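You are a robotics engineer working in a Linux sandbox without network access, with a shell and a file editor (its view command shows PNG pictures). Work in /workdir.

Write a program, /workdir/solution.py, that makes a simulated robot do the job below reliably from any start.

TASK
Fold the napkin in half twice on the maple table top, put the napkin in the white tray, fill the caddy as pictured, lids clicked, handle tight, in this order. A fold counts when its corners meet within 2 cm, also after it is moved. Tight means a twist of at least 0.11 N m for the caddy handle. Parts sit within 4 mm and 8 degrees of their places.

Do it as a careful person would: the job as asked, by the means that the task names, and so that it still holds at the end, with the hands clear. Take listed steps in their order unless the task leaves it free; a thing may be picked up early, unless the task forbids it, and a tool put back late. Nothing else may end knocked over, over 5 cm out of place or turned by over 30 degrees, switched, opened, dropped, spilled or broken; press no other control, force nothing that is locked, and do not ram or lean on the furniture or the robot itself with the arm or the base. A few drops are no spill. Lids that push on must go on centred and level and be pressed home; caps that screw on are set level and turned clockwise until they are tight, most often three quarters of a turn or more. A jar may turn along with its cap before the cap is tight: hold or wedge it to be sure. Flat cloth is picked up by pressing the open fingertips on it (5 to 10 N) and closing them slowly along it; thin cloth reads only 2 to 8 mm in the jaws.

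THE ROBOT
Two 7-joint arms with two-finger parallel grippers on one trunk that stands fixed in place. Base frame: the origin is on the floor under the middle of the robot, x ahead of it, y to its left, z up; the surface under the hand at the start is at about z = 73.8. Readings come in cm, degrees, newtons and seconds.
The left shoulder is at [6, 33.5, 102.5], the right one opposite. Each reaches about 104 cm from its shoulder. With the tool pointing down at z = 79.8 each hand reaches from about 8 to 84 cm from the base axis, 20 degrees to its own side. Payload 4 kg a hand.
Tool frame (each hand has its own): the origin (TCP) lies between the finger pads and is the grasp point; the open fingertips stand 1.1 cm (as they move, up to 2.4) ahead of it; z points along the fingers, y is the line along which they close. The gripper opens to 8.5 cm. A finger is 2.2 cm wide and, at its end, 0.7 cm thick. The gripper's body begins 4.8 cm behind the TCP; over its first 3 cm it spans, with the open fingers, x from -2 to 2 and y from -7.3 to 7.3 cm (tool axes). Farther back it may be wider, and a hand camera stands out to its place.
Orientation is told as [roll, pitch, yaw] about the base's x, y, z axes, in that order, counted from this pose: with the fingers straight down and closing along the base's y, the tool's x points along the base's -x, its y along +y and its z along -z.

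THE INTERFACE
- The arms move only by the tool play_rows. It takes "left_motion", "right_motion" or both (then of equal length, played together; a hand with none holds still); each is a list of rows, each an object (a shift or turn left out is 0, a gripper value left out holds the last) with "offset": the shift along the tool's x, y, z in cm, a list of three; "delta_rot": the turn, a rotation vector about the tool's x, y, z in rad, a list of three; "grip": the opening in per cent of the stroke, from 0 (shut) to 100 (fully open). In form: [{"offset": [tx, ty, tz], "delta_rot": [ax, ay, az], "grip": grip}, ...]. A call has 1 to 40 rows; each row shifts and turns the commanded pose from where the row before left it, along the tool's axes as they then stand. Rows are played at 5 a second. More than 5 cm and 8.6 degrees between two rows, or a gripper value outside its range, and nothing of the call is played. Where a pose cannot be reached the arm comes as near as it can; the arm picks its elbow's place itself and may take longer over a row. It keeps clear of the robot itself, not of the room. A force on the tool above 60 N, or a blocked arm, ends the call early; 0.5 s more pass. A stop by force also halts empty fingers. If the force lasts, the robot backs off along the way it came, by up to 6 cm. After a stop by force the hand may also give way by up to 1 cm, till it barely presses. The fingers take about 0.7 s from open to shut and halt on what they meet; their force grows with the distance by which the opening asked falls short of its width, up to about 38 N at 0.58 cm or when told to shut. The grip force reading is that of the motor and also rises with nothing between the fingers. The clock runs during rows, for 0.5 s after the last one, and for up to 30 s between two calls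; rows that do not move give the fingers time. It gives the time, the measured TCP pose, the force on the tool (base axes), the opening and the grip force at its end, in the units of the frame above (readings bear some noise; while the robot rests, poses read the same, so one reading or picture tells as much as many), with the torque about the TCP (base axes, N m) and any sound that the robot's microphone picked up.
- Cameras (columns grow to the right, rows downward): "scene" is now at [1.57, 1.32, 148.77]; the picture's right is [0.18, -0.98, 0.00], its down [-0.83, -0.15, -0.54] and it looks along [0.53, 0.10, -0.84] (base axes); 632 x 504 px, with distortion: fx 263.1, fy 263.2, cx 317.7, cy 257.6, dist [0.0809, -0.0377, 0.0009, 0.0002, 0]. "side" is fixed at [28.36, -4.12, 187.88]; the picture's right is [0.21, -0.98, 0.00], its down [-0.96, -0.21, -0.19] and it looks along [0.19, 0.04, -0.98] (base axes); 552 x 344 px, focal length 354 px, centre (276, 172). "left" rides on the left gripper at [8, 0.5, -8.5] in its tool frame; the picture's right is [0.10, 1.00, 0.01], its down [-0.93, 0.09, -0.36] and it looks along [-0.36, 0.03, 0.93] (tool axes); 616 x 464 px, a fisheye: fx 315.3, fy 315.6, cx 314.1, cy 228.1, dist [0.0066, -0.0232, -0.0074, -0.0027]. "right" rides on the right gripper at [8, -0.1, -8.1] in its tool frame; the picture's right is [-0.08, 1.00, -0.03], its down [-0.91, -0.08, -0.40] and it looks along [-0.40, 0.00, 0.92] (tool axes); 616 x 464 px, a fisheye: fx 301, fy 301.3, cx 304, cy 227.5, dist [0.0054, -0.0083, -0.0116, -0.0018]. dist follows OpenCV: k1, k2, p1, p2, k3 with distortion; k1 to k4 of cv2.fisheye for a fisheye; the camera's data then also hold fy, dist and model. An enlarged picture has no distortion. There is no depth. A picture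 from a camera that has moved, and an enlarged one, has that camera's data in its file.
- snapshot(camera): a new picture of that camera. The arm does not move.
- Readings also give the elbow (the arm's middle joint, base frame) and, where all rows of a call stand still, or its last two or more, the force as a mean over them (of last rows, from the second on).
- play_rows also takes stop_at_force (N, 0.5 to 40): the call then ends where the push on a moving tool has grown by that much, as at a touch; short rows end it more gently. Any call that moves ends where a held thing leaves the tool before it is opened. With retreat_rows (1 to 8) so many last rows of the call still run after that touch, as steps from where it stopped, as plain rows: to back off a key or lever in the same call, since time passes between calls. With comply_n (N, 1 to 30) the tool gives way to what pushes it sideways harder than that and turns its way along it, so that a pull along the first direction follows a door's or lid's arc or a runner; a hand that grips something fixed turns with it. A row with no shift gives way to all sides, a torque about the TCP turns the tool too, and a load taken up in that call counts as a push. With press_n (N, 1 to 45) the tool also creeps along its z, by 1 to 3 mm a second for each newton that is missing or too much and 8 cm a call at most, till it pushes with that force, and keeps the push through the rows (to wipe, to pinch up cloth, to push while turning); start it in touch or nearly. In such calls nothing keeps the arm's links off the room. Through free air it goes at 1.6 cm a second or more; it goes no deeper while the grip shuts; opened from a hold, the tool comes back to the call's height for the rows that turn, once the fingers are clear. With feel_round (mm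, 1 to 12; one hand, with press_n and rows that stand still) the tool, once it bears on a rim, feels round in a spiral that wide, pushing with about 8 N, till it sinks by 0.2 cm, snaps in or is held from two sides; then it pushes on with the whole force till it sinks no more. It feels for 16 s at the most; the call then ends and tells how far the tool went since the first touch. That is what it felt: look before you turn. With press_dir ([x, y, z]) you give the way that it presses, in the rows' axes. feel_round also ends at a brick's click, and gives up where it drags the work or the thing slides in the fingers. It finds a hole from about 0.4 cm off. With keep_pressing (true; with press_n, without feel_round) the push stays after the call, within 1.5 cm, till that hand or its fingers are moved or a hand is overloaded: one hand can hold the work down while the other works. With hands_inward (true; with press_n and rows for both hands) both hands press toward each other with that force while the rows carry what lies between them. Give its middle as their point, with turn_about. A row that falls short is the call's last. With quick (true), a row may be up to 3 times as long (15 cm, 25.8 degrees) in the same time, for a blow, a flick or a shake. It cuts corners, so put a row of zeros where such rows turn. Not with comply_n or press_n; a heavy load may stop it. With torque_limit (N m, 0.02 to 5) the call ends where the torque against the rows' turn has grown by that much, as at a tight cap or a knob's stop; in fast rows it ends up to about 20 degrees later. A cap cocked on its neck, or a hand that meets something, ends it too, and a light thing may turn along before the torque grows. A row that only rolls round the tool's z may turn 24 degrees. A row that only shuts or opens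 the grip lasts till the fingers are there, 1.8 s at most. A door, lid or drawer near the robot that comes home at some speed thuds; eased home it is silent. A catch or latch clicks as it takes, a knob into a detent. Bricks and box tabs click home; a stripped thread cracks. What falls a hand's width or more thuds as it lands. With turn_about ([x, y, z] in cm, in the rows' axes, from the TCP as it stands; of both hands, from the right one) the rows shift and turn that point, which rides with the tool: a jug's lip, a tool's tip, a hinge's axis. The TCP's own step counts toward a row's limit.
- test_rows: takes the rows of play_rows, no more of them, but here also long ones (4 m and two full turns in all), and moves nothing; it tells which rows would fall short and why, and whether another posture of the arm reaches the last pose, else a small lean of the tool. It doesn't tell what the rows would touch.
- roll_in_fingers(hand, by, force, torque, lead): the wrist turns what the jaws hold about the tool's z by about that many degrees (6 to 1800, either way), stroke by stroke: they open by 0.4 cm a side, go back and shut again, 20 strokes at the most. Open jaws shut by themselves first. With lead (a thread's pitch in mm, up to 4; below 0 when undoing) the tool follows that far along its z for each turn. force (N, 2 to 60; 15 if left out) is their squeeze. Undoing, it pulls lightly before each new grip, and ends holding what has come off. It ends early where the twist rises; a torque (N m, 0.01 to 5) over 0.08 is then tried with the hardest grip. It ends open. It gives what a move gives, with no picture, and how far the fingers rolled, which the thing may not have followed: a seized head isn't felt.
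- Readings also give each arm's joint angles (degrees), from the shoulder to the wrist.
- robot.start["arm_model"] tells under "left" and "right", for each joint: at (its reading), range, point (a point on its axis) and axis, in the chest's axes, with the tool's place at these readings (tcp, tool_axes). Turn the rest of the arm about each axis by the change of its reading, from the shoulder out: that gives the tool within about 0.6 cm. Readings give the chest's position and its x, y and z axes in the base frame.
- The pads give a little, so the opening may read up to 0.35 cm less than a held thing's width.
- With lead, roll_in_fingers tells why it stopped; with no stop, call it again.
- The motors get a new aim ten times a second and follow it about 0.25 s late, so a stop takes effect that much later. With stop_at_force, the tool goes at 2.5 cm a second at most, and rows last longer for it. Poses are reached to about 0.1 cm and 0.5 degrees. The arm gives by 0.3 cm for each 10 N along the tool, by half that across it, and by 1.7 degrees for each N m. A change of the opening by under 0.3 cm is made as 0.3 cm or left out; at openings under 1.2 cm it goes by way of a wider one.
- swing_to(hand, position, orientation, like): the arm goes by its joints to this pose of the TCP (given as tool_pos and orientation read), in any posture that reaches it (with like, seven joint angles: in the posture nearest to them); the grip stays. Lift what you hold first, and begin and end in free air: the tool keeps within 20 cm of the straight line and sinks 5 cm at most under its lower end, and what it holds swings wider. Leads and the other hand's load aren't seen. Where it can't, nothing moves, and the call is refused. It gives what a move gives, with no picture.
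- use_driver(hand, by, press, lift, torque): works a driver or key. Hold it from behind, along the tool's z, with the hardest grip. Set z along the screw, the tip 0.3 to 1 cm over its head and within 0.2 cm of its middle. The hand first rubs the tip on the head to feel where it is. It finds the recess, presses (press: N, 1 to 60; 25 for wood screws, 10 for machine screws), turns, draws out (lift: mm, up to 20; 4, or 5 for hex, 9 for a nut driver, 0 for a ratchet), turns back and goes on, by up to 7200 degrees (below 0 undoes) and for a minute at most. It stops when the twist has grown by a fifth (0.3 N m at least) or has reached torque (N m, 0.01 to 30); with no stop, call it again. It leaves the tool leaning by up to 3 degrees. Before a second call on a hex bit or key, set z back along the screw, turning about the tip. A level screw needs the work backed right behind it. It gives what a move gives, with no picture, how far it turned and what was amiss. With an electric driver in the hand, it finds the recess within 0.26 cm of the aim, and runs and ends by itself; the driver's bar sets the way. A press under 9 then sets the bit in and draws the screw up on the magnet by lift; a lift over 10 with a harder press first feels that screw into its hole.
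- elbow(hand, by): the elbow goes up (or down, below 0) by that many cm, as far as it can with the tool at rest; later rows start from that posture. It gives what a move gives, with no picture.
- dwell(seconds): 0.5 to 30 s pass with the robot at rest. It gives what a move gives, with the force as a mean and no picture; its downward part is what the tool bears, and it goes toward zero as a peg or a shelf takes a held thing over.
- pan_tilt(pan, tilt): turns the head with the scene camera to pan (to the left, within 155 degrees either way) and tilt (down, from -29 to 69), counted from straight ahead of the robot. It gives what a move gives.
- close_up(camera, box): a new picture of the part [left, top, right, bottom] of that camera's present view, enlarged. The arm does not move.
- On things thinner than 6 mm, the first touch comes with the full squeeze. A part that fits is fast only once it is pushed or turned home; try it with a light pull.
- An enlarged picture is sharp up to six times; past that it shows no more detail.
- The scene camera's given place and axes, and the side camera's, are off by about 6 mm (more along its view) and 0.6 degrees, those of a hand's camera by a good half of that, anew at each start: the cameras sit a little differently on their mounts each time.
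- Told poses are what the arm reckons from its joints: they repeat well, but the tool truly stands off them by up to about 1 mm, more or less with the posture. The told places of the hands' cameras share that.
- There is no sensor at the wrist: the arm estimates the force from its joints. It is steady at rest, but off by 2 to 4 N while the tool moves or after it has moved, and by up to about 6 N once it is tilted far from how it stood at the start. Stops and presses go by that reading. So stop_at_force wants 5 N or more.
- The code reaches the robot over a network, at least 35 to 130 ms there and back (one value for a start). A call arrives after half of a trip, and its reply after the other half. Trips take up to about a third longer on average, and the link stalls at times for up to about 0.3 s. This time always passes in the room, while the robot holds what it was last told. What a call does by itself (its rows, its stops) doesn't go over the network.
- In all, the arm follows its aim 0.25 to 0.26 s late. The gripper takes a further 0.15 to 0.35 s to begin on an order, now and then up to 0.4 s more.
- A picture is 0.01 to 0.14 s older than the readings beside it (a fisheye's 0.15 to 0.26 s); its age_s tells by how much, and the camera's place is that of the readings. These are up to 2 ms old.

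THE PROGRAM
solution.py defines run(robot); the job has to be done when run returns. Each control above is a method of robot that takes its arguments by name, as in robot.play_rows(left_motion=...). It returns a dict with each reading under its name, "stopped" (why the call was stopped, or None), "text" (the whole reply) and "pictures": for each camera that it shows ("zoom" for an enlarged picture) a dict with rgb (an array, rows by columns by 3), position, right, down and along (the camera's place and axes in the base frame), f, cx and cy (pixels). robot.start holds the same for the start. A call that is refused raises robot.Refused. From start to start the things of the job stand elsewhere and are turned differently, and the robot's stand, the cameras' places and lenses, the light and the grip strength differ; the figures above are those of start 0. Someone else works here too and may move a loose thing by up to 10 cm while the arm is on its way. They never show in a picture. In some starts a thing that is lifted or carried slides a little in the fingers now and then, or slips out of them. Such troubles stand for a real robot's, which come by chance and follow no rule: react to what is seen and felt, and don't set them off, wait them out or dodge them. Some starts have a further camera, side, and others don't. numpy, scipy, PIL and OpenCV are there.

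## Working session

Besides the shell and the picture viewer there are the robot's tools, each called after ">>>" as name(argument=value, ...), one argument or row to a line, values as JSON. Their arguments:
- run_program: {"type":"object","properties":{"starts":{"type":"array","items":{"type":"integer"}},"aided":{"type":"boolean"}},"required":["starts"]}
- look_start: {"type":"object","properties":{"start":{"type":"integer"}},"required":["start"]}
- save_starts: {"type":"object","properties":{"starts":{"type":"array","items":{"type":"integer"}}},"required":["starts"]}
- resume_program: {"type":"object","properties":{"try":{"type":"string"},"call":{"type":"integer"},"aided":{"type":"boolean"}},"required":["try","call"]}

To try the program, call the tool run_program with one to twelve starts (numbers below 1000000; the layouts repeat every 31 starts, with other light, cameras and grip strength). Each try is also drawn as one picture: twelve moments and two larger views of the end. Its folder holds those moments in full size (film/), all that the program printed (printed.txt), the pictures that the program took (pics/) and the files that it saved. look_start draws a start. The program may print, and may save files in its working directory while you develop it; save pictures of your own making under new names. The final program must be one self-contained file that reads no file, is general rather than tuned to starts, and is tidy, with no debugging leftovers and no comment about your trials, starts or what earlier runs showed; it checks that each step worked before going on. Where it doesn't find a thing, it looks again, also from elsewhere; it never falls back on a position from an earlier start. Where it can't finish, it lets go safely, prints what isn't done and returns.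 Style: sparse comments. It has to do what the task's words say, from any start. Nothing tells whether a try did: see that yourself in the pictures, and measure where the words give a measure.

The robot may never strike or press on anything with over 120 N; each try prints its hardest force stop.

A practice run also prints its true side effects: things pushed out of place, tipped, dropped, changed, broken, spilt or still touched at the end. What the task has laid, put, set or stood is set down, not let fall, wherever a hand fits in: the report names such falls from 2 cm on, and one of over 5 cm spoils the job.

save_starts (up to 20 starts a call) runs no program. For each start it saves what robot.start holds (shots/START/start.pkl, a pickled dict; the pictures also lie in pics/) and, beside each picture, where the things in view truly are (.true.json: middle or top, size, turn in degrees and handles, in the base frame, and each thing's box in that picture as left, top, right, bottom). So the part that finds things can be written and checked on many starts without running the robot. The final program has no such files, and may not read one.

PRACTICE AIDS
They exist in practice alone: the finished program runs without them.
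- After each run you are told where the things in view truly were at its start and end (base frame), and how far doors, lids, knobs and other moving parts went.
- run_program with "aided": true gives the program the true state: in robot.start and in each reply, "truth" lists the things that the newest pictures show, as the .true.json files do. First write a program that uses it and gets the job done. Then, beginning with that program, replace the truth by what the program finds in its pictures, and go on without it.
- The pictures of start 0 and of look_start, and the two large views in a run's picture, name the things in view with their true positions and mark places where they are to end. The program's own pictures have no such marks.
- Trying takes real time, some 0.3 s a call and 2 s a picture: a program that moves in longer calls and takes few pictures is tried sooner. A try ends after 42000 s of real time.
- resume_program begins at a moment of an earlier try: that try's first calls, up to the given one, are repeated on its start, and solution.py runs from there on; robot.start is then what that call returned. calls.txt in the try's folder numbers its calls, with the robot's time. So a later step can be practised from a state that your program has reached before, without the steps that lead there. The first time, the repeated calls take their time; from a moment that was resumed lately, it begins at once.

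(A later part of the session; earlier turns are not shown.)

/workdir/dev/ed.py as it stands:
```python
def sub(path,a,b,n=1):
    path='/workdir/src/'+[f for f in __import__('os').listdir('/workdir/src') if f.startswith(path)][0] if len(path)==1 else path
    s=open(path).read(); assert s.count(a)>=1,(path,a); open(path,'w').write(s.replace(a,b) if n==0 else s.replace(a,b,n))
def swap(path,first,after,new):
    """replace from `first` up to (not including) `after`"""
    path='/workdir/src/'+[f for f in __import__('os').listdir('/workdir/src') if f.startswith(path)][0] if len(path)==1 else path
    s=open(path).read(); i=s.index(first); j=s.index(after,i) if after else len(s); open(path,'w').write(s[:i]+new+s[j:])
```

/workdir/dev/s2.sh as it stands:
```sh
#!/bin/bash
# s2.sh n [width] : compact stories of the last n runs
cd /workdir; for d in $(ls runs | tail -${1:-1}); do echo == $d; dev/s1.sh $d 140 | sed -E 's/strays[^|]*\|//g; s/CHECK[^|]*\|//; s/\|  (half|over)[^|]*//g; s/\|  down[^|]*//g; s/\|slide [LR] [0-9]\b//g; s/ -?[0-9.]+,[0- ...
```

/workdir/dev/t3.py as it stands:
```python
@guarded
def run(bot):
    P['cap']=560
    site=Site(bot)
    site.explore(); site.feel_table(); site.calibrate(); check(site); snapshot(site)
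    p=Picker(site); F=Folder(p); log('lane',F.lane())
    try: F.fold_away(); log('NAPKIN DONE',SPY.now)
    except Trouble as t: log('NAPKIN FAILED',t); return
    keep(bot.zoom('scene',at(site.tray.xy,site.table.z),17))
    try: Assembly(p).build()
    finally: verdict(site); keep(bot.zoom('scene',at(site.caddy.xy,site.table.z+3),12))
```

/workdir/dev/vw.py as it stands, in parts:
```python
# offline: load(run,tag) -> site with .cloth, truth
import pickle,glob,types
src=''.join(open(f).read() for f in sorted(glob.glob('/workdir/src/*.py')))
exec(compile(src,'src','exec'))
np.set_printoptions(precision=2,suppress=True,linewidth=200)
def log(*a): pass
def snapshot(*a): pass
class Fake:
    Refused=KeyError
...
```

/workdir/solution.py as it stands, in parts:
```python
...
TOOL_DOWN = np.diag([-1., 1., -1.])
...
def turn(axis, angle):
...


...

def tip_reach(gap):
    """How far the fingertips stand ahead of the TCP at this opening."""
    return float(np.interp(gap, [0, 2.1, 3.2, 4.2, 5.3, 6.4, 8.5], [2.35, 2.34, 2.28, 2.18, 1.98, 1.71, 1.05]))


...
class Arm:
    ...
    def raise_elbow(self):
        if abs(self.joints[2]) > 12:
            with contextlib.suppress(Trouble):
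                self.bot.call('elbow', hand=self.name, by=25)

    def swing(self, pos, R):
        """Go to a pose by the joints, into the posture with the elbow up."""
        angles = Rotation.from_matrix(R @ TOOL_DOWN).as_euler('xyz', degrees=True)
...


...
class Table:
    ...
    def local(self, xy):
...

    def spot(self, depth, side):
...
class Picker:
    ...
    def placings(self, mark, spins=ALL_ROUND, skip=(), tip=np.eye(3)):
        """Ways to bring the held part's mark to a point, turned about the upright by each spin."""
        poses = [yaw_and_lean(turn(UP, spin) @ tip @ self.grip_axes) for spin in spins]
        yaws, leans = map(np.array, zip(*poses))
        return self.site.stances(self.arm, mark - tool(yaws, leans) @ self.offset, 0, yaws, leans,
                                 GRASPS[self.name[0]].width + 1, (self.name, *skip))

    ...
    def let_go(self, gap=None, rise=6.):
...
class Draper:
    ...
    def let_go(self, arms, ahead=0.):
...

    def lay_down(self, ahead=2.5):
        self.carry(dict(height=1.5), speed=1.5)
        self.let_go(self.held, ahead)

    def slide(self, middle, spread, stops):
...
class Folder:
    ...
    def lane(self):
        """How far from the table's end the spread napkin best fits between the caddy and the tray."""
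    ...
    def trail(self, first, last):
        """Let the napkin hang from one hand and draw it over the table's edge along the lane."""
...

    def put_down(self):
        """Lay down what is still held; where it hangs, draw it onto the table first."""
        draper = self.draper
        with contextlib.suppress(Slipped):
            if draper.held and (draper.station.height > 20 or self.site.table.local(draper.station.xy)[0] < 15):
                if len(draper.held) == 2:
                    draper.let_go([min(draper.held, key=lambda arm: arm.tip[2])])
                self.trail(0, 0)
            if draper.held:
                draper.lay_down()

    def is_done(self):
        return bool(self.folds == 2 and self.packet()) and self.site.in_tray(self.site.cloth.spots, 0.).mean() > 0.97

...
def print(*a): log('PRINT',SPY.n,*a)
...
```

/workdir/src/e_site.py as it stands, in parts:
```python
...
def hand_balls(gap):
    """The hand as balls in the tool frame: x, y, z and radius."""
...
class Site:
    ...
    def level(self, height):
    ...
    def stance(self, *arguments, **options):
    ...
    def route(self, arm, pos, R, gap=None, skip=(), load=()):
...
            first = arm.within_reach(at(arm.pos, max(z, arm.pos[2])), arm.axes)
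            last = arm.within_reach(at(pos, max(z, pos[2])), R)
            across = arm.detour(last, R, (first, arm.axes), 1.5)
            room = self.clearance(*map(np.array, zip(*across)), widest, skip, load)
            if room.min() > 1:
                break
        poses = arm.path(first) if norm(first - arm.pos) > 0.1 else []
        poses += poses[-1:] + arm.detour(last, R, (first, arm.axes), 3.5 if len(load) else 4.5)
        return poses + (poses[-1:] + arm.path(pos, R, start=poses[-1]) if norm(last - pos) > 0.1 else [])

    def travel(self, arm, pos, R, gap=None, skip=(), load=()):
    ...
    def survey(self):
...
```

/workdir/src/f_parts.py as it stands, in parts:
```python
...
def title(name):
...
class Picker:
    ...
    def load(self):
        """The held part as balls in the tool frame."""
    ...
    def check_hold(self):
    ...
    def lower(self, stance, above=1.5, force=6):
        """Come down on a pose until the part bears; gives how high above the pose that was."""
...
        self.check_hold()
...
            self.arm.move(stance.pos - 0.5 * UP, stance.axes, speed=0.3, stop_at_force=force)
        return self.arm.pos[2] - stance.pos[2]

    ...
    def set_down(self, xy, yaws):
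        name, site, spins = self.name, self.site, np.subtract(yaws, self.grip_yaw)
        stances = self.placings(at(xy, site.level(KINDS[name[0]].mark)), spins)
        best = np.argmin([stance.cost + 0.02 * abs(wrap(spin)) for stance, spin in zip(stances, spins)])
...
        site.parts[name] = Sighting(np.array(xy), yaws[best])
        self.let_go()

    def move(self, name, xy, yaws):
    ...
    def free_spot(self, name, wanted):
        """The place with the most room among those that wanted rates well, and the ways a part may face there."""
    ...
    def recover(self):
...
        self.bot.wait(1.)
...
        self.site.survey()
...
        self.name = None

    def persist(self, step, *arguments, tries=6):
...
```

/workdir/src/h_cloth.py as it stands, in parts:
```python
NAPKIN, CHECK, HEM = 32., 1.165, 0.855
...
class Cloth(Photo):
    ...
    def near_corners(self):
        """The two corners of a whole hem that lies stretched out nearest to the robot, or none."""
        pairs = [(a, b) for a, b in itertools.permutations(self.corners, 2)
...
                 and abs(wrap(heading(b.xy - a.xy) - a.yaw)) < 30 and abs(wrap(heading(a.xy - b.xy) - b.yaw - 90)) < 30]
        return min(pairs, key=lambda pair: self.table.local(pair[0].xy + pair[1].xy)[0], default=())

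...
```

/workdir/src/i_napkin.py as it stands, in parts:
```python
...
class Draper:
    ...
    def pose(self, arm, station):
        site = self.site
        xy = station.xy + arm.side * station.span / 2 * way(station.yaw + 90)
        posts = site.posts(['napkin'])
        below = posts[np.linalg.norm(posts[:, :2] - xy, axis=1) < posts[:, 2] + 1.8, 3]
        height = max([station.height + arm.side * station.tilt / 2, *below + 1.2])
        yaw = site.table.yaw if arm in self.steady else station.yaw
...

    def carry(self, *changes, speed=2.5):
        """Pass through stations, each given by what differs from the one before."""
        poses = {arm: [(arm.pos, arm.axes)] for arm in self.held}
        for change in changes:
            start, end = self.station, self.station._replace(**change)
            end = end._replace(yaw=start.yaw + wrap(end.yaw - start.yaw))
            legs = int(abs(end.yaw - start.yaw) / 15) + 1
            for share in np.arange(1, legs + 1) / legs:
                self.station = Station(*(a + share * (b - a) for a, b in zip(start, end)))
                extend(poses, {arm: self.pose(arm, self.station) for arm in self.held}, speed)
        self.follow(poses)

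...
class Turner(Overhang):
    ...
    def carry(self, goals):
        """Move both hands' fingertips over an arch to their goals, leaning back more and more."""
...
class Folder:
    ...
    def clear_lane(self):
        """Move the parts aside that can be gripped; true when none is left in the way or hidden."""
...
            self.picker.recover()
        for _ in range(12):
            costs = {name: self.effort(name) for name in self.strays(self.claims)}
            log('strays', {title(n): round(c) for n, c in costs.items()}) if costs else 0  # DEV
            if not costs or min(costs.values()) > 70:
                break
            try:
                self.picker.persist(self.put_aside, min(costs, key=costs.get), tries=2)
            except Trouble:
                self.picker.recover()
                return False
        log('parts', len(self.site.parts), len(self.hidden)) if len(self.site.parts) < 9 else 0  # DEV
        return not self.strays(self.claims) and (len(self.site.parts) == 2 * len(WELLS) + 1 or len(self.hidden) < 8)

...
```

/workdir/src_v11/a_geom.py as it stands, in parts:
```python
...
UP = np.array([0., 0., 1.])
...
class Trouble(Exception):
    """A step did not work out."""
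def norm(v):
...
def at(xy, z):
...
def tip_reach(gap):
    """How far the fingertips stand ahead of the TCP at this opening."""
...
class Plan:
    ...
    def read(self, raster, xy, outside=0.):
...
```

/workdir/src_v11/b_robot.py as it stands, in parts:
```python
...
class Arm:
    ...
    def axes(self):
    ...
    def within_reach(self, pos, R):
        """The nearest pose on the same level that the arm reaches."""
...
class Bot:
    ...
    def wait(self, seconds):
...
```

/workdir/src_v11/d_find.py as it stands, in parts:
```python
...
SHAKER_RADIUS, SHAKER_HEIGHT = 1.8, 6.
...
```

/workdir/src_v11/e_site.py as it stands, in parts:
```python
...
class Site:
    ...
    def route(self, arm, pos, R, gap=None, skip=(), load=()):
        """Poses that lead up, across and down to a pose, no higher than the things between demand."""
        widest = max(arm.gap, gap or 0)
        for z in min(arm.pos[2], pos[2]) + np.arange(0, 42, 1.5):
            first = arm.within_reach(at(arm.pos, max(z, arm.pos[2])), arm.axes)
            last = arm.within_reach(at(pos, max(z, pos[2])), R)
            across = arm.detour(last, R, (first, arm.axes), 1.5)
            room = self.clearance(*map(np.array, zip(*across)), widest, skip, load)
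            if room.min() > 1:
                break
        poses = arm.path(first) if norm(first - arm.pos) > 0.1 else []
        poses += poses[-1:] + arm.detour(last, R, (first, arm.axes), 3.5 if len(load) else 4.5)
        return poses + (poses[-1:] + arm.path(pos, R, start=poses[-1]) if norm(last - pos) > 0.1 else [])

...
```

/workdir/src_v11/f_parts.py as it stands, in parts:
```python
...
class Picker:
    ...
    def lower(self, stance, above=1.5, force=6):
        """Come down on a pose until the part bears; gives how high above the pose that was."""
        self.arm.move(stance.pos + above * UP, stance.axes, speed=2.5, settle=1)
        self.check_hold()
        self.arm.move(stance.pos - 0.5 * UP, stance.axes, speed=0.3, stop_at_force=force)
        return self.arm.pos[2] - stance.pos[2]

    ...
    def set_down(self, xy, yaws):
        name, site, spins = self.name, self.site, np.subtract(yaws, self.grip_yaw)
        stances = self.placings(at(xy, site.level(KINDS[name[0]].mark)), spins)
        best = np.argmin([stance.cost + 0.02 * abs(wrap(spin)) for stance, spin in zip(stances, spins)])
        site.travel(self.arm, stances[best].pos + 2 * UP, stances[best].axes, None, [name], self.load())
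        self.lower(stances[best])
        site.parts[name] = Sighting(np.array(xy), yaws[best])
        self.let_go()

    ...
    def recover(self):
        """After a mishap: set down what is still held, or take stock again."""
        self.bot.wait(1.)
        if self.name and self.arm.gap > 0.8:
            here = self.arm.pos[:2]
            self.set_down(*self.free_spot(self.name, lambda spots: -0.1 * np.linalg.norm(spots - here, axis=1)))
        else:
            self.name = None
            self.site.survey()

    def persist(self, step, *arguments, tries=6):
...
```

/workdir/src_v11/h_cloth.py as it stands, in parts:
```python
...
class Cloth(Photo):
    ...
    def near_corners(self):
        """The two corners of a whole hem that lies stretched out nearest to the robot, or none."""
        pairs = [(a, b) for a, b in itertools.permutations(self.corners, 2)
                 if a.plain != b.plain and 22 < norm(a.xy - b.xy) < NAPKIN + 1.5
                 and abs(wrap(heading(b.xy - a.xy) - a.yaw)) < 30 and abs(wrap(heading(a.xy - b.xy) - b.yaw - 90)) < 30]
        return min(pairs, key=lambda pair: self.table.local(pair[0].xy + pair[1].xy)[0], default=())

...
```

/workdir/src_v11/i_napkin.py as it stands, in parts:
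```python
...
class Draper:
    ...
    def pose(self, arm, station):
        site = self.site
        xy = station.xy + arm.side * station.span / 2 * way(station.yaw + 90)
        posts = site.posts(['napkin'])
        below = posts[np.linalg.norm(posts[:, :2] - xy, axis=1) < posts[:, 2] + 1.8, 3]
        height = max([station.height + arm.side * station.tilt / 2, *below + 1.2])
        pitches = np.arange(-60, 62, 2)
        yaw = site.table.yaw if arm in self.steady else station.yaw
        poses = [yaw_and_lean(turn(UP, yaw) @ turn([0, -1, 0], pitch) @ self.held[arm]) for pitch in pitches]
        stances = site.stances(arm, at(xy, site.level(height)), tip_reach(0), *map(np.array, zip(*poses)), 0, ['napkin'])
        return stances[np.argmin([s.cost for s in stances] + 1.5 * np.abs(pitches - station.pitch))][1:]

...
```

```bash
cd /workdir && diff -rq src src_v11; cat > /tmp/e.py <<'EOF'
exec(open('dev/ed.py').read())
sub('e','''        """Poses that lead up, across and down to a pose, no higher than the things between demand."""
        widest = max(arm.gap, gap or 0)
        for z in min(arm.pos[2], pos[2]) + np.arange(0, 42, 1.5):
''','''        """Poses that lead up, across and down to a pose; a longer way would also clear a shaker that has been moved."""
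        widest, lowest = max(arm.gap, gap or 0), min(arm.pos[2], pos[2])
        if norm((pos - arm.pos)[:2]) > 6:
            balls = np.vstack([hand_balls(widest), *load])
            lowest = max(lowest, *(self.level(SHAKER_HEIGHT + 0.7) + (balls[:, 3] - balls[:, :3] @ axes[2]).max() for axes in (arm.axes, R)))
        for z in lowest + np.arange(0, 42, 1.5):
''')
sub('f','''        self.arm.move(stance.pos + above * UP, stance.axes, speed=2.5, settle=1)
        self.check_hold()
        self.arm.move(stance.pos - 0.5 * UP, stance.axes, speed=0.3, stop_at_force=force)
        return''','''        is_borne = self.arm.move(stance.pos + above * UP, stance.axes, speed=0.5, settle=1, stop_at_force=10)
        self.check_hold()
        if not is_borne:
            self.arm.move(stance.pos - 0.5 * UP, stance.axes, speed=0.3, stop_at_force=force)
        return''')
sub('f','''        site.travel(self.arm, stances[best].pos + 2 * UP, stances[best].axes, None, [name], self.load())
        self.lower(stances[best])
''','''        _, pos, R = stances[best]
        site.travel(self.arm, self.arm.within_reach(pos + 7 * UP, R), R, None, [name], self.load())
        if self.lower(stances[best]) > 1.1:
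            raise Trouble(f'something is in the way where the {title(name)} was to go')
''')
sub('f','''        """After a mishap: set down what is still held, or take stock again."""
        self.bot.wait(1.)
        if self.name and self.arm.gap > 0.8:
            here = self.arm.pos[:2]
            self.set_down(*self.free_spot(self.name, lambda spots: -0.1 * np.linalg.norm(spots - here, axis=1)))
        else:
            self.name = None
            self.site.survey()
''','''        """After a mishap: take stock again and set down what is still held."""
        arm, here = self.arm, self.arm.pos
        self.bot.wait(1.)
        if self.name:
            arm.move(arm.within_reach(here + 12 * UP, arm.axes), speed=2.5)
        self.site.survey()
        if self.name and arm.gap > 0.8:
            self.set_down(*self.free_spot(self.name, lambda spots: -0.1 * np.abs(np.linalg.norm(spots - here[:2], axis=1) - 8)))
        self.name = None
''')
sub('i','''        for _ in range(12):
            costs = {name''','''        if self.picker.name:
            self.picker.recover()
        for _ in range(12):
            costs = {name''')
swap('i',"        pitches = np.arange(-60, 62, 2)","    def carry(self, *changes",'''        yaw = site.table.yaw if arm in self.steady else station.yaw
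        pitches, banks = (np.ravel(v) for v in np.meshgrid(range(-60, 62, 2), range(-40, 41, 5) if len(self.held) == 1 else 0))
        swings = Rotation.from_euler('xyz', np.c_[banks, -pitches, np.full(len(banks), yaw)], degrees=True).as_matrix()
        yaws, leans = map(np.array, zip(*map(yaw_and_lean, swings @ self.held[arm])))
        stances = site.stances(arm, at(xy, site.level(height)), tip_reach(0), yaws, leans, 0, ['napkin'])
        return stances[np.argmin([s.cost for s in stances] + 1.5 * np.abs(pitches - station.pitch) + 2.5 * np.abs(banks))][1:]

''')
sub('h',"""                 if a.plain != b.plain and 22 < norm(a.xy - b.xy) < NAPKIN + 1.5""","""                 if (22 if a.plain != b.plain else NAPKIN - 0.8) < norm(a.xy - b.xy) < NAPKIN + 1.5""")
EOF
python3 /tmp/e.py; cat dev/ed.py; sed -n 1,75p src/a_geom.py
```

```text
def sub(path,a,b,n=1):
    path='/workdir/src/'+[f for f in __import__('os').listdir('/workdir/src') if f.startswith(path)][0] if len(path)==1 else path
    s=open(path).read(); assert s.count(a)>=1,(path,a); open(path,'w').write(s.replace(a,b) if n==0 else s.replace(a,b,n))
def swap(path,first,after,new):
    """replace from `first` up to (not including) `after`"""
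    path='/workdir/src/'+[f for f in __import__('os').listdir('/workdir/src') if f.startswith(path)][0] if len(path)==1 else path
    s=open(path).read(); i=s.index(first); j=s.index(after,i) if after else len(s); open(path,'w').write(s[:i]+new+s[j:])
"""Fold the napkin twice, lay it in the tray, then assemble the sprinkle caddy."""
import collections
import contextlib
import copy
import functools
import itertools
import re

import cv2
import numpy as np
from scipy import ndimage, optimize
from scipy.spatial.transform import Rotation

UP = np.array([0., 0., 1.])
TOOL_DOWN = np.diag([-1., 1., -1.])


class Trouble(Exception):
    """A step did not work out."""


def norm(v):
    return float(np.linalg.norm(v))


def unit(v):
    return np.asarray(v, float) / max(norm(v), 1e-9)


def wrap(angle, period=360.):
    return (angle + period / 2) % period - period / 2


def heading(v):
    return float(np.degrees(np.arctan2(v[1], v[0])))


def way(angle):
    return np.array([np.cos(np.radians(angle)), np.sin(np.radians(angle))])


def spun(offset, yaw):
    return offset[0] * way(yaw) + offset[1] * way(yaw + 90)


def perp(v):
    return np.array([-v[1], v[0]])


def at(xy, z):
    return np.array([xy[0], xy[1], z], float)


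def turn(axis, angle):
    return Rotation.from_rotvec(unit(axis) * np.radians(angle)).as_matrix()


def rotvec(R):
    return Rotation.from_matrix(R).as_rotvec()


def angle_between(Ra, Rb):
    return float(np.degrees(norm(rotvec(Ra.T @ Rb))))


def tool(yaw, lean=(0., 0.)):
    """Tool axes: turned by yaw, then the fingers swung from straight down toward lean (degrees)."""
    swing = Rotation.from_rotvec(np.radians(lean) @ [[0, -1, 0], [1, 0, 0]])
    return (swing * Rotation.from_rotvec(np.multiply.outer(np.radians(yaw), UP))).as_matrix() @ TOOL_DOWN


def yaw_and_lean(R):
    lean = unit(R[:2, 2]) * np.degrees(np.arccos(np.clip(-R[2, 2], -1, 1)))
    upright = turn([lean[1], -lean[0], 0.], -norm(lean)) @ R
    return heading(-upright[:, 0]), lean
```

```bash
cd /workdir && cat > /tmp/e.py <<'EOF'
exec(open('dev/ed.py').read())
swap('a',"def tool(yaw","def tip_reach",'''def swing(lean):
    return Rotation.from_rotvec(np.radians(lean) @ [[0, -1, 0], [1, 0, 0]])


def tool(yaw, lean=(0., 0.)):
    """Tool axes: turned by yaw, then the fingers swung from straight down toward lean (degrees)."""
    return (swing(lean) * Rotation.from_rotvec(np.multiply.outer(np.radians(yaw), UP))).as_matrix() @ TOOL_DOWN


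def yaw_and_lean(R):
    aside = np.linalg.norm(R[..., :2, 2], axis=-1, keepdims=True) + 1e-12
    lean = R[..., :2, 2] / aside * np.degrees(np.arctan2(aside, -R[..., 2:, 2]))
    x, y, _ = swing(-lean).apply(-R[..., 0]).T
    return np.degrees(np.arctan2(y, x)), lean


''')
sub('i',"""        yaws, leans = map(np.array, zip(*map(yaw_and_lean, swings @ self.held[arm])))
        stances = site.stances(arm, at(xy, site.level(height)), tip_reach(0), yaws, leans, 0, ['napkin'])""","""        stances = site.stances(arm, at(xy, site.level(height)), tip_reach(0), *yaw_and_lean(swings @ self.held[arm]), 0, ['napkin'])""")
sub('f',"""        poses = [yaw_and_lean(turn(UP, spin) @ tip @ self.grip_axes) for spin in spins]
        yaws, leans = map(np.array, zip(*poses))
""","""        yaws, leans = yaw_and_lean(np.array([turn(UP, spin) @ tip @ self.grip_axes for spin in spins]))
""")
sub('i',"""        self.carry(dict(height=1.5), speed=1.5)
        self.let_go(self.held, ahead)
""","""        with contextlib.suppress(Trouble):
            self.carry(dict(height=1.5), speed=1.5)
        if self.held:
            self.let_go(self.held, ahead=2.5)
""")
sub('i',"def lay_down(self, ahead=2.5):","def lay_down(self):")
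swap('i',"    def put_down(self):","    def is_done(self):",'''    def is_hanging(self):
        station = self.draper.station
        return bool(self.draper.held) and (station.height > 20 or self.site.table.local(station.xy)[0] < 15)

    def put_down(self):
        """Lay down what is still held; where it hangs, draw it onto the table first."""
        draper = self.draper
        with contextlib.suppress(Trouble):
            if self.is_hanging() and len(draper.held) == 2:
                draper.let_go([min(draper.held, key=lambda arm: arm.tip[2])])
            if self.is_hanging():
                self.trail(0, 0)
        with contextlib.suppress(Trouble):
            if self.is_hanging():
                draper.carry(dict(xy=self.site.table.spot(25, self.lane()), height=8))
        if draper.held:
            draper.lay_down()

''')
EOF
python3 /tmp/e.py; grep -n "swing\b\|swing(" src/*.py; cat dev/mk.sh; cat > dev/final.sh <<'EOF'
#!/bin/bash
cd /workdir; cat src/*.py | grep -v '# DEV$' > solution.py; python3 -m py_compile solution.py; wc solution.py
EOF
chmod +x dev/final.sh; python3 - <<'EOF'
exec(open('/workdir/dev/vw.py').read())
for y,l in ((10,(0,0)),(170,(20,-50)),(-100,(70,10))): print(yaw_and_lean(tool(y,l)))
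print(yaw_and_lean(tool(np.array([1.,20]),np.array([[1.,2],[30,4]]))))
EOF
```

```text
src/a_geom.py:66:def swing(lean):
src/a_geom.py:72:    return (swing(lean) * Rotation.from_rotvec(np.multiply.outer(np.radians(yaw), UP))).as_matrix() @ TOOL_DOWN
src/a_geom.py:78:    x, y, _ = swing(-lean).apply(-R[..., 0]).T
src/b_robot.py:81:        swing = norm(lean1 - lean0)
src/b_robot.py:82:        least = int(np.ceil(max(1, norm(pos - p0) / speed, np.hypot(abs(sweep) + 0.4 * swing, swing) / 8)))
src/b_robot.py:115:    def swing(self, pos, R):
src/e_site.py:156:            arm.swing(arm.within_reach(at(pos, max(pos[2], self.level(34))), R), R)
#!/bin/bash
# mk.sh exp.py : library + dev helpers + experiment -> solution.py
cd /workdir; cat src/*.py dev/devlib.py "$@" > solution.py; python3 -m py_compile solution.py
(np.float64(9.999999999999998), array([0., 0.]))
(np.float64(170.0), array([ 20., -50.]))
(np.float64(-99.99999999999999), array([70., 10.]))
(array([ 1., 20.]), array([[ 1.,  2.],
       [30.,  4.]]))
```

```bash
cd /workdir && sed -i 's/def swing(lean)/def leaning(lean)/; s/(swing(lean) \*/(leaning(lean) */; s/= swing(-lean)/= leaning(-lean)/' src/a_geom.py && dev/mk.sh dev/t3.py; cat > dev/s3.sh <<'EOF'
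#!/bin/bash
# s3.sh n [width] : very compact stories
cd /workdir; dev/s2.sh $1 9999 | sed -E 's/\| beneath[^|]*//g; s/\| opened[^|]*/|fold1/g; s/\| taken [^|]* g ([0-9.]+) ([0-9.]+) c([0-9]+)/|take \1 \2 c\3/g; s/\|packet [^ ]+ /|pk /g; s/\|lane[^|]*//; s/\|pull[^|]*\|N[^|]*\|arc[^|]*/|fold2/g; s/\|lengths ([0-9.]+ [0-9.]+)[^|]*/|len \1/g; s/place T([a-z])[a-z]+ /T\1 /g; s/P [0-9]+ ([LR]),[-0-9.]+,[0-9.]+,([0-9.]+)(,R,[^|]*)?/\1\2/g; s/\|track ([0-9]+ [0-9]+)[^|]*/|tow \1/g; s/N([0-9]+) 0\.(5|4)[0-9]* near ([0-9.]+) ([0-9.]+) ([0-9.]+) [0-9.]+ spread [0-9.]+/N\1 \3,\4,\5/g; s/near [0-9. ]+spread/spr/g; s/\|N([0-9]+) 0\./ \1:./g; s/\|twists[^|]* ([-0-9.]+)/|tw \1/g' | cut -c1-${2:-1800}
EOF
chmod +x dev/s3.sh
```

```text
(no output)
```

>>> run_program(
  starts=[22,19,1,12,26,29,7,0],
  aided=true,
)

```text
start 22: the program ran to its end; ended at 600 s after 253 calls; force stops 0; side effects: none; picture: runs/116_start22/film.png
truly, at the start (base frame, cm): napkin middle [53.5, 55.5, 76.2], its own corners [[40.2, 59.1, 75.5], [48.0, 52.6, 74.1], [63.6, 58.4, 74.1], [53.5, 52.3, 79.5]], 19% lying open; maple table top top [30.8, 85.3, 74.0], turned -43.0 degrees; tray top [33.9, 77.5, 74.4], turned -31.0 degrees; sprinkle caddy middle [75.0, 35.0, 75.8], turned 18.0 degrees; pink sprinkle shaker middle [61.9, 29.0, 77.0], turned 169.0 degrees; blue sprinkle shaker middle [63.4, 13.0, 77.0], turned 124.0 degrees; yellow sprinkle shaker middle [66.4, 19.2, 77.0], turned -73.0 degrees; purple sprinkle shaker middle [79.8, 21.7, 77.0], turned 9.0 degrees; pink shaker lid middle [58.0, 21.4, 74.7], turned -133.0 degrees; blue shaker lid middle [89.2, 31.9, 74.7], turned 30.0 degrees; yellow shaker lid middle [53.6, 40.4, 74.7], turned 14.0 degrees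; purple shaker lid middle [44.7, 37.8, 74.7], turned -176.0 degrees; caddy handle middle [74.0, 13.7, 75.4], turned -34.0 degrees; white tray middle [33.9, 77.5, 75.0], turned -31.0 degrees; caddy leaflet middle [80.7, 64.5, 87.3], turned -50.0 degrees
truly, at the end (base frame, cm): napkin middle [45.1, 52.8, 74.9], its own corners [[45.2, 48.3, 74.1], [33.4, 36.0, 74.1], [46.2, 49.8, 74.1], [52.5, 61.6, 75.4]], 47% lying open; maple table top top [30.8, 85.3, 74.0], turned -43.0 degrees; tray top [33.9, 77.5, 74.4], turned -31.0 degrees; sprinkle caddy middle [75.0, 35.0, 75.8], turned 18.0 degrees; pink sprinkle shaker middle [64.4, 30.5, 77.0], turned 161.0 degrees; blue sprinkle shaker middle [63.4, 13.0, 77.0], turned 124.0 degrees; yellow sprinkle shaker middle [66.4, 19.2, 77.0], turned -73.0 degrees; purple sprinkle shaker middle [79.8, 21.7, 77.0], turned 9.0 degrees; pink shaker lid middle [58.0, 21.4, 74.7], turned -133.0 degrees; blue shaker lid middle [89.2, 31.9, 74.7], turned 30.0 degrees; yellow shaker lid middle [67.5, 25.1, 74.7], turned -70.0 degrees; purple shaker lid middle [72.4, 22.0, 74.7], turned -129.0 degrees; caddy handle middle [74.0, 13.7, 75.4], turned -34.0 degrees; white pack middle [2.9, 75.9, 75.0], turned -94.0 degrees; pink pack middle [0.6, 83.8, 75.0], turned -41.0 degrees; blue pack middle [18.4, 88.6, 75.0], turned -72.0 degrees

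start 19: the program ran to its end; ended at 687 s after 315 calls; force stops 0; side effects: none; picture: runs/116_start19/film.png
truly, at the start (base frame, cm): napkin middle [70.9, 3.8, 75.0], its own corners [[67.7, 14.3, 73.1], [67.5, 6.3, 73.1], [66.0, -1.9, 76.1], [66.6, 7.0, 73.1]], 22% lying open; maple table top top [84.7, 39.8, 73.1], turned -94.0 degrees; tray top [69.4, 33.7, 73.5], turned -78.0 degrees; sprinkle caddy middle [75.4, -19.9, 74.9], turned -97.0 degrees; pink sprinkle shaker middle [70.1, -40.0, 76.1], turned 92.0 degrees; blue sprinkle shaker middle [60.2, -25.9, 76.1], turned -126.0 degrees; yellow sprinkle shaker middle [82.4, -38.8, 76.1], turned -117.0 degrees; purple sprinkle shaker middle [66.1, -35.7, 76.1], turned -124.0 degrees; pink shaker lid middle [50.4, -16.9, 73.8], turned 169.0 degrees; blue shaker lid middle [56.4, -34.6, 73.8], turned 111.0 degrees; yellow shaker lid middle [75.4, -30.2, 73.8], turned 133.0 degrees; purple shaker lid middle [63.3, -0.3, 73.8], turned 169.0 degrees; caddy handle middle [62.9, -14.0, 74.5], turned -71.0 degrees; white tray middle [69.4, 33.7, 74.1], turned -78.0 degrees
truly, at the end (base frame, cm): napkin middle [66.0, 0.5, 73.4], its own corners [[48.9, -13.2, 73.2], [72.3, -12.8, 74.0], [72.8, 13.1, 73.2], [54.2, 18.4, 73.1]], 76% lying open; maple table top top [84.7, 39.8, 73.1], turned -94.0 degrees; tray top [70.5, 33.8, 73.5], turned -74.0 degrees; sprinkle caddy middle [75.5, -20.2, 74.9], turned -96.0 degrees; pink sprinkle shaker middle [69.4, -40.9, 76.1], turned 90.0 degrees; blue sprinkle shaker middle [60.2, -25.9, 76.1], turned -126.0 degrees; yellow sprinkle shaker middle [82.4, -38.8, 76.1], turned -117.0 degrees; purple sprinkle shaker middle [66.1, -35.7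, 76.1], turned -124.0 degrees; pink shaker lid middle [52.6, -28.0, 73.8], turned 155.0 degrees; blue shaker lid middle [56.4, -34.6, 73.8], turned 111.0 degrees; yellow shaker lid middle [75.4, -30.2, 73.8], turned 133.0 degrees; purple shaker lid middle [61.4, -31.6, 73.8], turned -166.0 degrees; caddy handle middle [74.3, -36.2, 74.4], turned 56.0 degrees; white pack middle [60.0, 51.9, 74.1], turned -96.0 degrees

start 1: the program ran to its end; ended at 662 s after 293 calls; force stops 0; side effects: none; picture: runs/116_start1/film.png
truly, at the start (base frame, cm): napkin middle [63.9, -0.4, 76.2], its own corners [[58.6, 10.7, 75.4], [60.0, 0.9, 74.1], [73.7, -12.7, 74.1], [60.1, 2.1, 78.6]], 24% lying open; maple table top top [70.2, 36.9, 74.1], turned -86.0 degrees; tray top [52.3, 21.0, 74.5], turned -86.0 degrees; sprinkle caddy middle [68.5, -27.4, 75.9], turned -76.0 degrees; pink sprinkle shaker middle [52.5, -36.3, 77.1], turned -155.0 degrees; blue sprinkle shaker middle [65.2, -43.6, 77.1], turned 96.0 degrees; yellow sprinkle shaker middle [68.3, -38.2, 77.1], turned 20.0 degrees; purple sprinkle shaker middle [46.1, -35.5, 77.1], turned -93.0 degrees; pink shaker lid middle [56.2, -18.3, 74.8], turned -105.0 degrees; blue shaker lid middle [56.6, -32.8, 74.8], turned -85.0 degrees; yellow shaker lid middle [56.5, -9.4, 74.8], turned 60.0 degrees; purple shaker lid middle [43.2, -9.7, 74.8], turned 173.0 degrees; caddy handle middle [76.4, -39.6, 75.5], turned 22.0 degrees; white tray middle [52.3, 21.0, 75.1], turned -86.0 degrees
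truly, at the end (base frame, cm): napkin middle [56.6, -7.5, 74.4], its own corners [[62.7, -22.3, 76.6], [41.6, -22.5, 74.3], [42.1, 2.4, 74.1], [64.9, 1.7, 75.9]], 72% lying open; maple table top top [70.2, 36.9, 74.1], turned -86.0 degrees; tray top [52.3, 21.0, 74.5], turned -86.0 degrees; sprinkle caddy middle [68.5, -27.4, 75.9], turned -76.0 degrees; pink sprinkle shaker middle [52.5, -36.3, 77.1], turned -155.0 degrees; blue sprinkle shaker middle [65.2, -43.6, 77.1], turned 96.0 degrees; yellow sprinkle shaker middle [68.3, -38.2, 77.1], turned 20.0 degrees; purple sprinkle shaker middle [46.1, -35.5, 77.1], turned -93.0 degrees; pink shaker lid middle [52.9, -41.9, 74.8], turned -172.0 degrees; blue shaker lid middle [56.6, -32.8, 74.8], turned -85.0 degrees; yellow shaker lid middle [47.0, -42.4, 74.8], turned 93.0 degrees; purple shaker lid middle [60.7, -38.4, 74.8], turned 127.0 degrees; caddy handle middle [76.4, -39.6, 75.5], turned 22.0 degrees; white pack middle [41.5, 45.3, 75.1], turned -61.0 degrees; pink pack middle [47.1, 56.3, 75.1], turned -84.0 degrees; pink pretzel box left front ear middle [43.6, 70.1, 74.2], turned to -0.0 degrees (shut 90.0, open 0.0)
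truly, parts that move: pink pretzel box left front ear turns from 90 (shut) to 0 (open) degrees: -0 at the start, -0 to -0 on the way, -0 at the end

start 12: the program ran to its end; ended at 592 s after 296 calls; force stops 0; side effects: none; picture: runs/116_start12/film.png
truly, at the start (base frame, cm): napkin middle [60.8, 19.6, 77.0], its own corners [[55.5, 32.3, 77.2], [55.8, 21.4, 74.9], [70.3, 8.2, 76.9], [55.5, 24.1, 77.3]], 23% lying open; maple table top top [63.3, 58.2, 74.8], turned -84.0 degrees; tray top [52.5, 42.8, 75.2], turned -91.0 degrees; sprinkle caddy middle [64.3, -6.5, 76.6], turned -101.0 degrees; pink sprinkle shaker middle [48.3, -6.1, 77.8], turned -70.0 degrees; blue sprinkle shaker middle [42.8, -18.5, 77.8], turned -139.0 degrees; yellow sprinkle shaker middle [50.1, 3.6, 77.8], turned 167.0 degrees; purple sprinkle shaker middle [53.1, -11.7, 77.8], turned -133.0 degrees; pink shaker lid middle [46.1, 9.1, 75.5], turned -165.0 degrees; blue shaker lid middle [42.8, -1.0, 75.5], turned -75.0 degrees; yellow shaker lid middle [42.0, -9.2, 75.5], turned -93.0 degrees; purple shaker lid middle [65.4, -19.2, 75.5], turned -77.0 degrees; caddy handle middle [52.0, -23.2, 76.2], turned -102.0 degrees; white tray middle [52.5, 42.8, 75.8], turned -91.0 degrees; caddy leaflet middle [86.6, 12.1, 88.1], turned -71.0 degrees
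truly, at the end (base frame, cm): napkin middle [52.6, 21.0, 75.8], its own corners [[49.8, 18.4, 74.9], [32.7, 14.4, 74.9], [53.6, 21.0, 74.9], [64.8, 23.4, 74.9]], 48% lying open; maple table top top [63.3, 58.2, 74.8], turned -84.0 degrees; tray top [52.5, 42.8, 75.2], turned -91.0 degrees; sprinkle caddy middle [64.3, -6.5, 76.6], turned -101.0 degrees; pink sprinkle shaker middle [42.8, -23.5, 77.8], turned -37.0 degrees; blue sprinkle shaker middle [42.8, -18.5, 77.8], turned -139.0 degrees; yellow sprinkle shaker middle [46.7, -12.8, 77.8], turned 153.0 degrees; purple sprinkle shaker middle [53.1, -11.7, 77.8], turned -133.0 degrees; pink shaker lid middle [59.2, -17.6, 75.5], turned 171.0 degrees; blue shaker lid middle [41.4, -11.4, 75.5], turned -159.0 degrees; yellow shaker lid middle [72.3, -18.0, 75.5], turned -136.0 degrees; purple shaker lid middle [65.4, -19.2, 75.5], turned -77.0 degrees; caddy handle middle [52.0, -23.2, 76.2], turned -102.0 degrees; white pack middle [37.4, 67.8, 75.9], turned -101.0 degrees; pink pack middle [39.4, 76.6, 75.9], turned -82.0 degrees; pink pretzel box left front ear middle [35.3, 90.2, 74.9], turned to -0.0 degrees (shut 90.0, open 0.0)
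truly, parts that move: pink pretzel box left front ear turns from 90 (shut) to 0 (open) degrees: -0 at the start, -0 to -0 on the way, -0 at the end

start 26: the program ran to its end; ended at 1126 s after 620 calls; force stops 0; side effects: ws lid yellow is still touched; picture: runs/116_start26/film.png
truly, at the start (base frame, cm): napkin middle [61.5, -9.5, 77.2], its own corners [[56.3, 2.7, 76.2], [55.6, -6.9, 74.8], [71.4, -22.2, 74.8], [56.5, -4.5, 80.2]], 23% lying open; maple table top top [76.7, 33.3, 74.7], turned -93.0 degrees; tray top [59.7, 21.1, 75.1], turned -96.0 degrees; sprinkle caddy middle [69.1, -32.5, 76.5], turned 28.0 degrees; pink sprinkle shaker middle [45.2, -10.5, 77.7], turned 9.0 degrees; blue sprinkle shaker middle [70.8, -46.5, 77.7], turned 159.0 degrees; yellow sprinkle shaker middle [59.7, -44.2, 77.7], turned 52.0 degrees; purple sprinkle shaker middle [48.3, -26.3, 77.7], turned -38.0 degrees; pink shaker lid middle [42.5, -45.6, 75.4], turned 78.0 degrees; blue shaker lid middle [49.3, -45.2, 75.4], turned 8.0 degrees; yellow shaker lid middle [54.1, -34.1, 75.4], turned 116.0 degrees; purple shaker lid middle [52.2, -12.1, 75.4], turned 93.0 degrees; caddy handle middle [44.6, -32.4, 76.1], turned 10.0 degrees; white tray middle [59.7, 21.1, 75.7], turned -96.0 degrees
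truly, at the end (base frame, cm): napkin middle [59.6, 20.4, 75.4], its own corners [[69.0, 25.9, 75.4], [68.7, 26.6, 75.3], [68.3, 26.7, 75.2], [68.6, 25.6, 75.5]], 26% lying open; maple table top top [76.7, 33.3, 74.7], turned -93.0 degrees; tray top [59.7, 21.1, 75.1], turned -96.0 degrees; sprinkle caddy middle [69.2, -32.4, 76.5], turned 29.0 degrees; pink sprinkle shaker middle [67.9, -37.1, 78.5], turned 45.0 degrees; blue sprinkle shaker middle [73.9, -33.8, 78.5], turned 170.0 degrees; yellow sprinkle shaker middle [64.7, -31.1, 78.5], turned 52.0 degrees; purple sprinkle shaker middle [70.7, -27.9, 78.5], turned -30.0 degrees; pink shaker lid middle [67.9, -37.1, 81.5], turned 157.0 degrees; blue shaker lid middle [73.9, -33.8, 81.5], turned -11.0 degrees; yellow shaker lid middle [26.2, -61.3, 105.3], turned 46.0 degrees; purple shaker lid middle [70.7, -27.9, 81.5], turned -170.0 degrees; caddy handle middle [69.2, -32.4, 81.7], turned 53.0 degrees; pink pack middle [55.9, 55.1, 75.8], turned -91.0 degrees; white pack middle [58.9, 47.8, 75.8], turned -70.0 degrees; pink pretzel box left front ear middle [54.0, 69.2, 74.8], turned to -0.0 degrees (shut 90.0, open 0.0)
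truly, parts that move: pink pretzel box left front ear turns from 90 (shut) to 0 (open) degrees: -0 at the start, -0 to -0 on the way, -0 at the end

start 29: the program ran to its end; ended at 570 s after 261 calls; force stops 0; side effects: none; picture: runs/116_start29/film.png
truly, at the start (base frame, cm): napkin middle [48.3, 6.0, 76.9], its own corners [[44.6, 18.7, 76.2], [42.5, 8.9, 74.8], [57.5, -2.0, 74.8], [43.6, 9.2, 79.1]], 21% lying open; maple table top top [60.6, 42.9, 74.8], turned -93.0 degrees; tray top [55.7, 34.8, 75.2], turned -122.0 degrees; sprinkle caddy middle [51.9, -22.0, 76.6], turned -96.0 degrees; pink sprinkle shaker middle [33.8, -16.0, 77.8], turned 10.0 degrees; blue sprinkle shaker middle [39.4, -23.1, 77.8], turned 50.0 degrees; yellow sprinkle shaker middle [27.3, 1.8, 77.8], turned -50.0 degrees; purple sprinkle shaker middle [41.0, -36.0, 77.8], turned -99.0 degrees; pink shaker lid middle [37.1, 4.9, 75.5], turned 48.0 degrees; blue shaker lid middle [55.6, -33.0, 75.5], turned -99.0 degrees; yellow shaker lid middle [34.6, -10.1, 75.5], turned -133.0 degrees; purple shaker lid middle [30.5, -22.2, 75.5], turned 132.0 degrees; caddy handle middle [29.9, -31.8, 76.2], turned 25.0 degrees; white tray middle [55.7, 34.8, 75.8], turned -122.0 degrees; caddy leaflet middle [75.0, -10.0, 88.0], turned -91.0 degrees
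truly, at the end (base frame, cm): napkin middle [33.6, 8.4, 75.2], its own corners [[26.6, 0.5, 75.6], [26.4, 0.4, 74.8], [27.4, -0.4, 74.8], [26.4, 0.3, 75.0]], 26% lying open; maple table top top [60.6, 42.9, 74.8], turned -93.0 degrees; tray top [55.7, 34.8, 75.2], turned -122.0 degrees; sprinkle caddy middle [51.9, -22.0, 76.6], turned -96.0 degrees; pink sprinkle shaker middle [48.1, -33.4, 77.8], turned -24.0 degrees; blue sprinkle shaker middle [39.4, -23.1, 77.8], turned 50.0 degrees; yellow sprinkle shaker middle [39.2, -29.9, 77.8], turned -53.0 degrees; purple sprinkle shaker middle [41.0, -36.0, 77.8], turned -99.0 degrees; pink shaker lid middle [61.9, -35.0, 75.5], turned -15.0 degrees; blue shaker lid middle [55.6, -33.0, 75.5], turned -99.0 degrees; yellow shaker lid middle [35.9, -34.7, 75.5], turned -166.0 degrees; purple shaker lid middle [30.5, -22.2, 75.5], turned 132.0 degrees; caddy handle middle [30.0, -32.0, 76.1], turned -63.0 degrees; white pack middle [36.7, 57.6, 75.8], turned -116.0 degrees; pink pack middle [40.0, 65.0, 75.8], turned -91.0 degrees; blue pack middle [53.1, 57.8, 75.8], turned -101.0 degrees

start 7: the program ran to its end; ended at 1076 s after 589 calls; force stops 0; side effects: none; picture: runs/116_start7/film.png
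truly, at the start (base frame, cm): napkin middle [51.6, 0.9, 75.3], its own corners [[44.0, 11.2, 75.2], [44.4, 5.6, 73.3], [61.8, -7.8, 73.3], [48.9, 2.7, 75.0]], 23% lying open; maple table top top [65.0, 37.3, 73.3], turned -93.0 degrees; tray top [61.5, 28.5, 73.7], turned -57.0 degrees; sprinkle caddy middle [59.4, -24.5, 75.1], turned -103.0 degrees; pink sprinkle shaker middle [33.2, -23.0, 76.3], turned -107.0 degrees; blue sprinkle shaker middle [36.9, -40.7, 76.3], turned -66.0 degrees; yellow sprinkle shaker middle [33.8, -36.5, 76.3], turned 166.0 degrees; purple sprinkle shaker middle [48.8, -21.0, 76.3], turned -17.0 degrees; pink shaker lid middle [44.5, -4.2, 74.0], turned 157.0 degrees; blue shaker lid middle [65.8, -37.0, 74.0], turned -99.0 degrees; yellow shaker lid middle [33.3, -4.0, 74.0], turned -162.0 degrees; purple shaker lid middle [41.9, -18.9, 74.0], turned -175.0 degrees; caddy handle middle [48.9, -36.0, 74.7], turned 99.0 degrees; white tray middle [61.5, 28.5, 74.3], turned -57.0 degrees; caddy leaflet middle [79.5, -12.4, 86.5], turned -91.0 degrees
truly, at the end (base frame, cm): napkin middle [62.1, 28.1, 74.0], its own corners [[63.9, 38.3, 73.7], [64.2, 38.6, 74.4], [64.3, 38.7, 74.1], [63.1, 39.2, 73.8]], 27% lying open; maple table top top [65.0, 37.3, 73.3], turned -93.0 degrees; tray top [61.5, 28.5, 73.7], turned -57.0 degrees; sprinkle caddy middle [59.3, -24.5, 75.1], turned -103.0 degrees; pink sprinkle shaker middle [56.8, -20.5, 77.1], turned 170.0 degrees; blue sprinkle shaker middle [55.2, -27.1, 77.1], turned -36.0 degrees; yellow sprinkle shaker middle [63.5, -22.0, 77.1], turned -151.0 degrees; purple sprinkle shaker middle [61.9, -28.6, 77.1], turned -88.0 degrees; pink shaker lid middle [56.8, -20.5, 80.1], turned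 37.0 degrees; blue shaker lid middle [55.2, -27.1, 80.1], turned -59.0 degrees; yellow shaker lid middle [63.5, -22.0, 80.1], turned -173.0 degrees; purple shaker lid middle [61.9, -28.6, 80.1], turned 81.0 degrees; caddy handle middle [59.3, -24.5, 80.3], turned 102.0 degrees; white pack middle [41.0, 50.6, 74.3], turned -107.0 degrees; pink pack middle [44.5, 59.5, 74.3], turned -91.0 degrees; blue pack middle [55.5, 47.8, 74.3], turned -141.0 degrees

start 0: the program ran to its end; ended at 697 s after 318 calls; force stops 0; side effects: none; picture: runs/116_start0/film.png
truly, at the start (base frame, cm): napkin middle [58.8, 9.7, 75.5], its own corners [[51.7, 19.1, 73.9], [52.2, 12.8, 74.0], [70.7, -1.1, 73.8], [52.4, 11.7, 75.3]], 29% lying open; maple table top top [65.0, 47.8, 73.8], turned -85.0 degrees; tray top [54.9, 37.4, 74.2], turned -43.0 degrees; sprinkle caddy middle [66.1, -14.7, 75.6], turned 87.0 degrees; pink sprinkle shaker middle [48.4, -32.0, 76.8], turned -78.0 degrees; blue sprinkle shaker middle [49.6, 0.3, 76.8], turned 144.0 degrees; yellow sprinkle shaker middle [64.6, -24.9, 76.8], turned 72.0 degrees; purple sprinkle shaker middle [41.8, -23.1, 76.8], turned -140.0 degrees; pink shaker lid middle [55.4, -6.7, 74.5], turned -41.0 degrees; blue shaker lid middle [52.1, -25.4, 74.5], turned -132.0 degrees; yellow shaker lid middle [50.4, -17.3, 74.5], turned -33.0 degrees; purple shaker lid middle [74.0, -31.8, 74.5], turned -22.0 degrees; caddy handle middle [42.2, -31.2, 75.2], turned -63.0 degrees; white tray middle [54.9, 37.4, 74.8], turned -43.0 degrees
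truly, at the end (base frame, cm): napkin middle [53.3, 6.7, 74.2], its own corners [[38.1, -3.6, 73.8], [59.8, -3.0, 74.9], [59.3, 22.2, 74.9], [41.6, 22.3, 73.8]], 61% lying open; maple table top top [65.0, 47.8, 73.8], turned -85.0 degrees; tray top [54.9, 37.4, 74.2], turned -43.0 degrees; sprinkle caddy middle [66.1, -14.7, 75.6], turned 87.0 degrees; pink sprinkle shaker middle [48.4, -32.0, 76.8], turned -78.0 degrees; blue sprinkle shaker middle [58.7, -29.9, 76.8], turned 119.0 degrees; yellow sprinkle shaker middle [64.6, -24.9, 76.8], turned 72.0 degrees; purple sprinkle shaker middle [41.8, -23.1, 76.8], turned -140.0 degrees; pink shaker lid middle [67.6, -30.1, 74.5], turned -106.0 degrees; blue shaker lid middle [52.1, -25.4, 74.5], turned -132.0 degrees; yellow shaker lid middle [73.2, -25.5, 74.5], turned -107.0 degrees; purple shaker lid middle [74.0, -31.8, 74.5], turned -22.0 degrees; caddy handle middle [42.2, -31.2, 75.2], turned -63.0 degrees; white pack middle [39.8, 54.5, 74.8], turned -83.0 degrees; pink pack middle [41.4, 66.6, 74.8], turned -83.0 degrees; blue pack middle [50.0, 59.4, 74.8], turned -77.0 degrees
truly, parts that move: pink pretzel box left front ear turns from 90 (shut) to 0 (open) degrees: -0 at the start, -0 to -0 on the way, -0 at the end
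```

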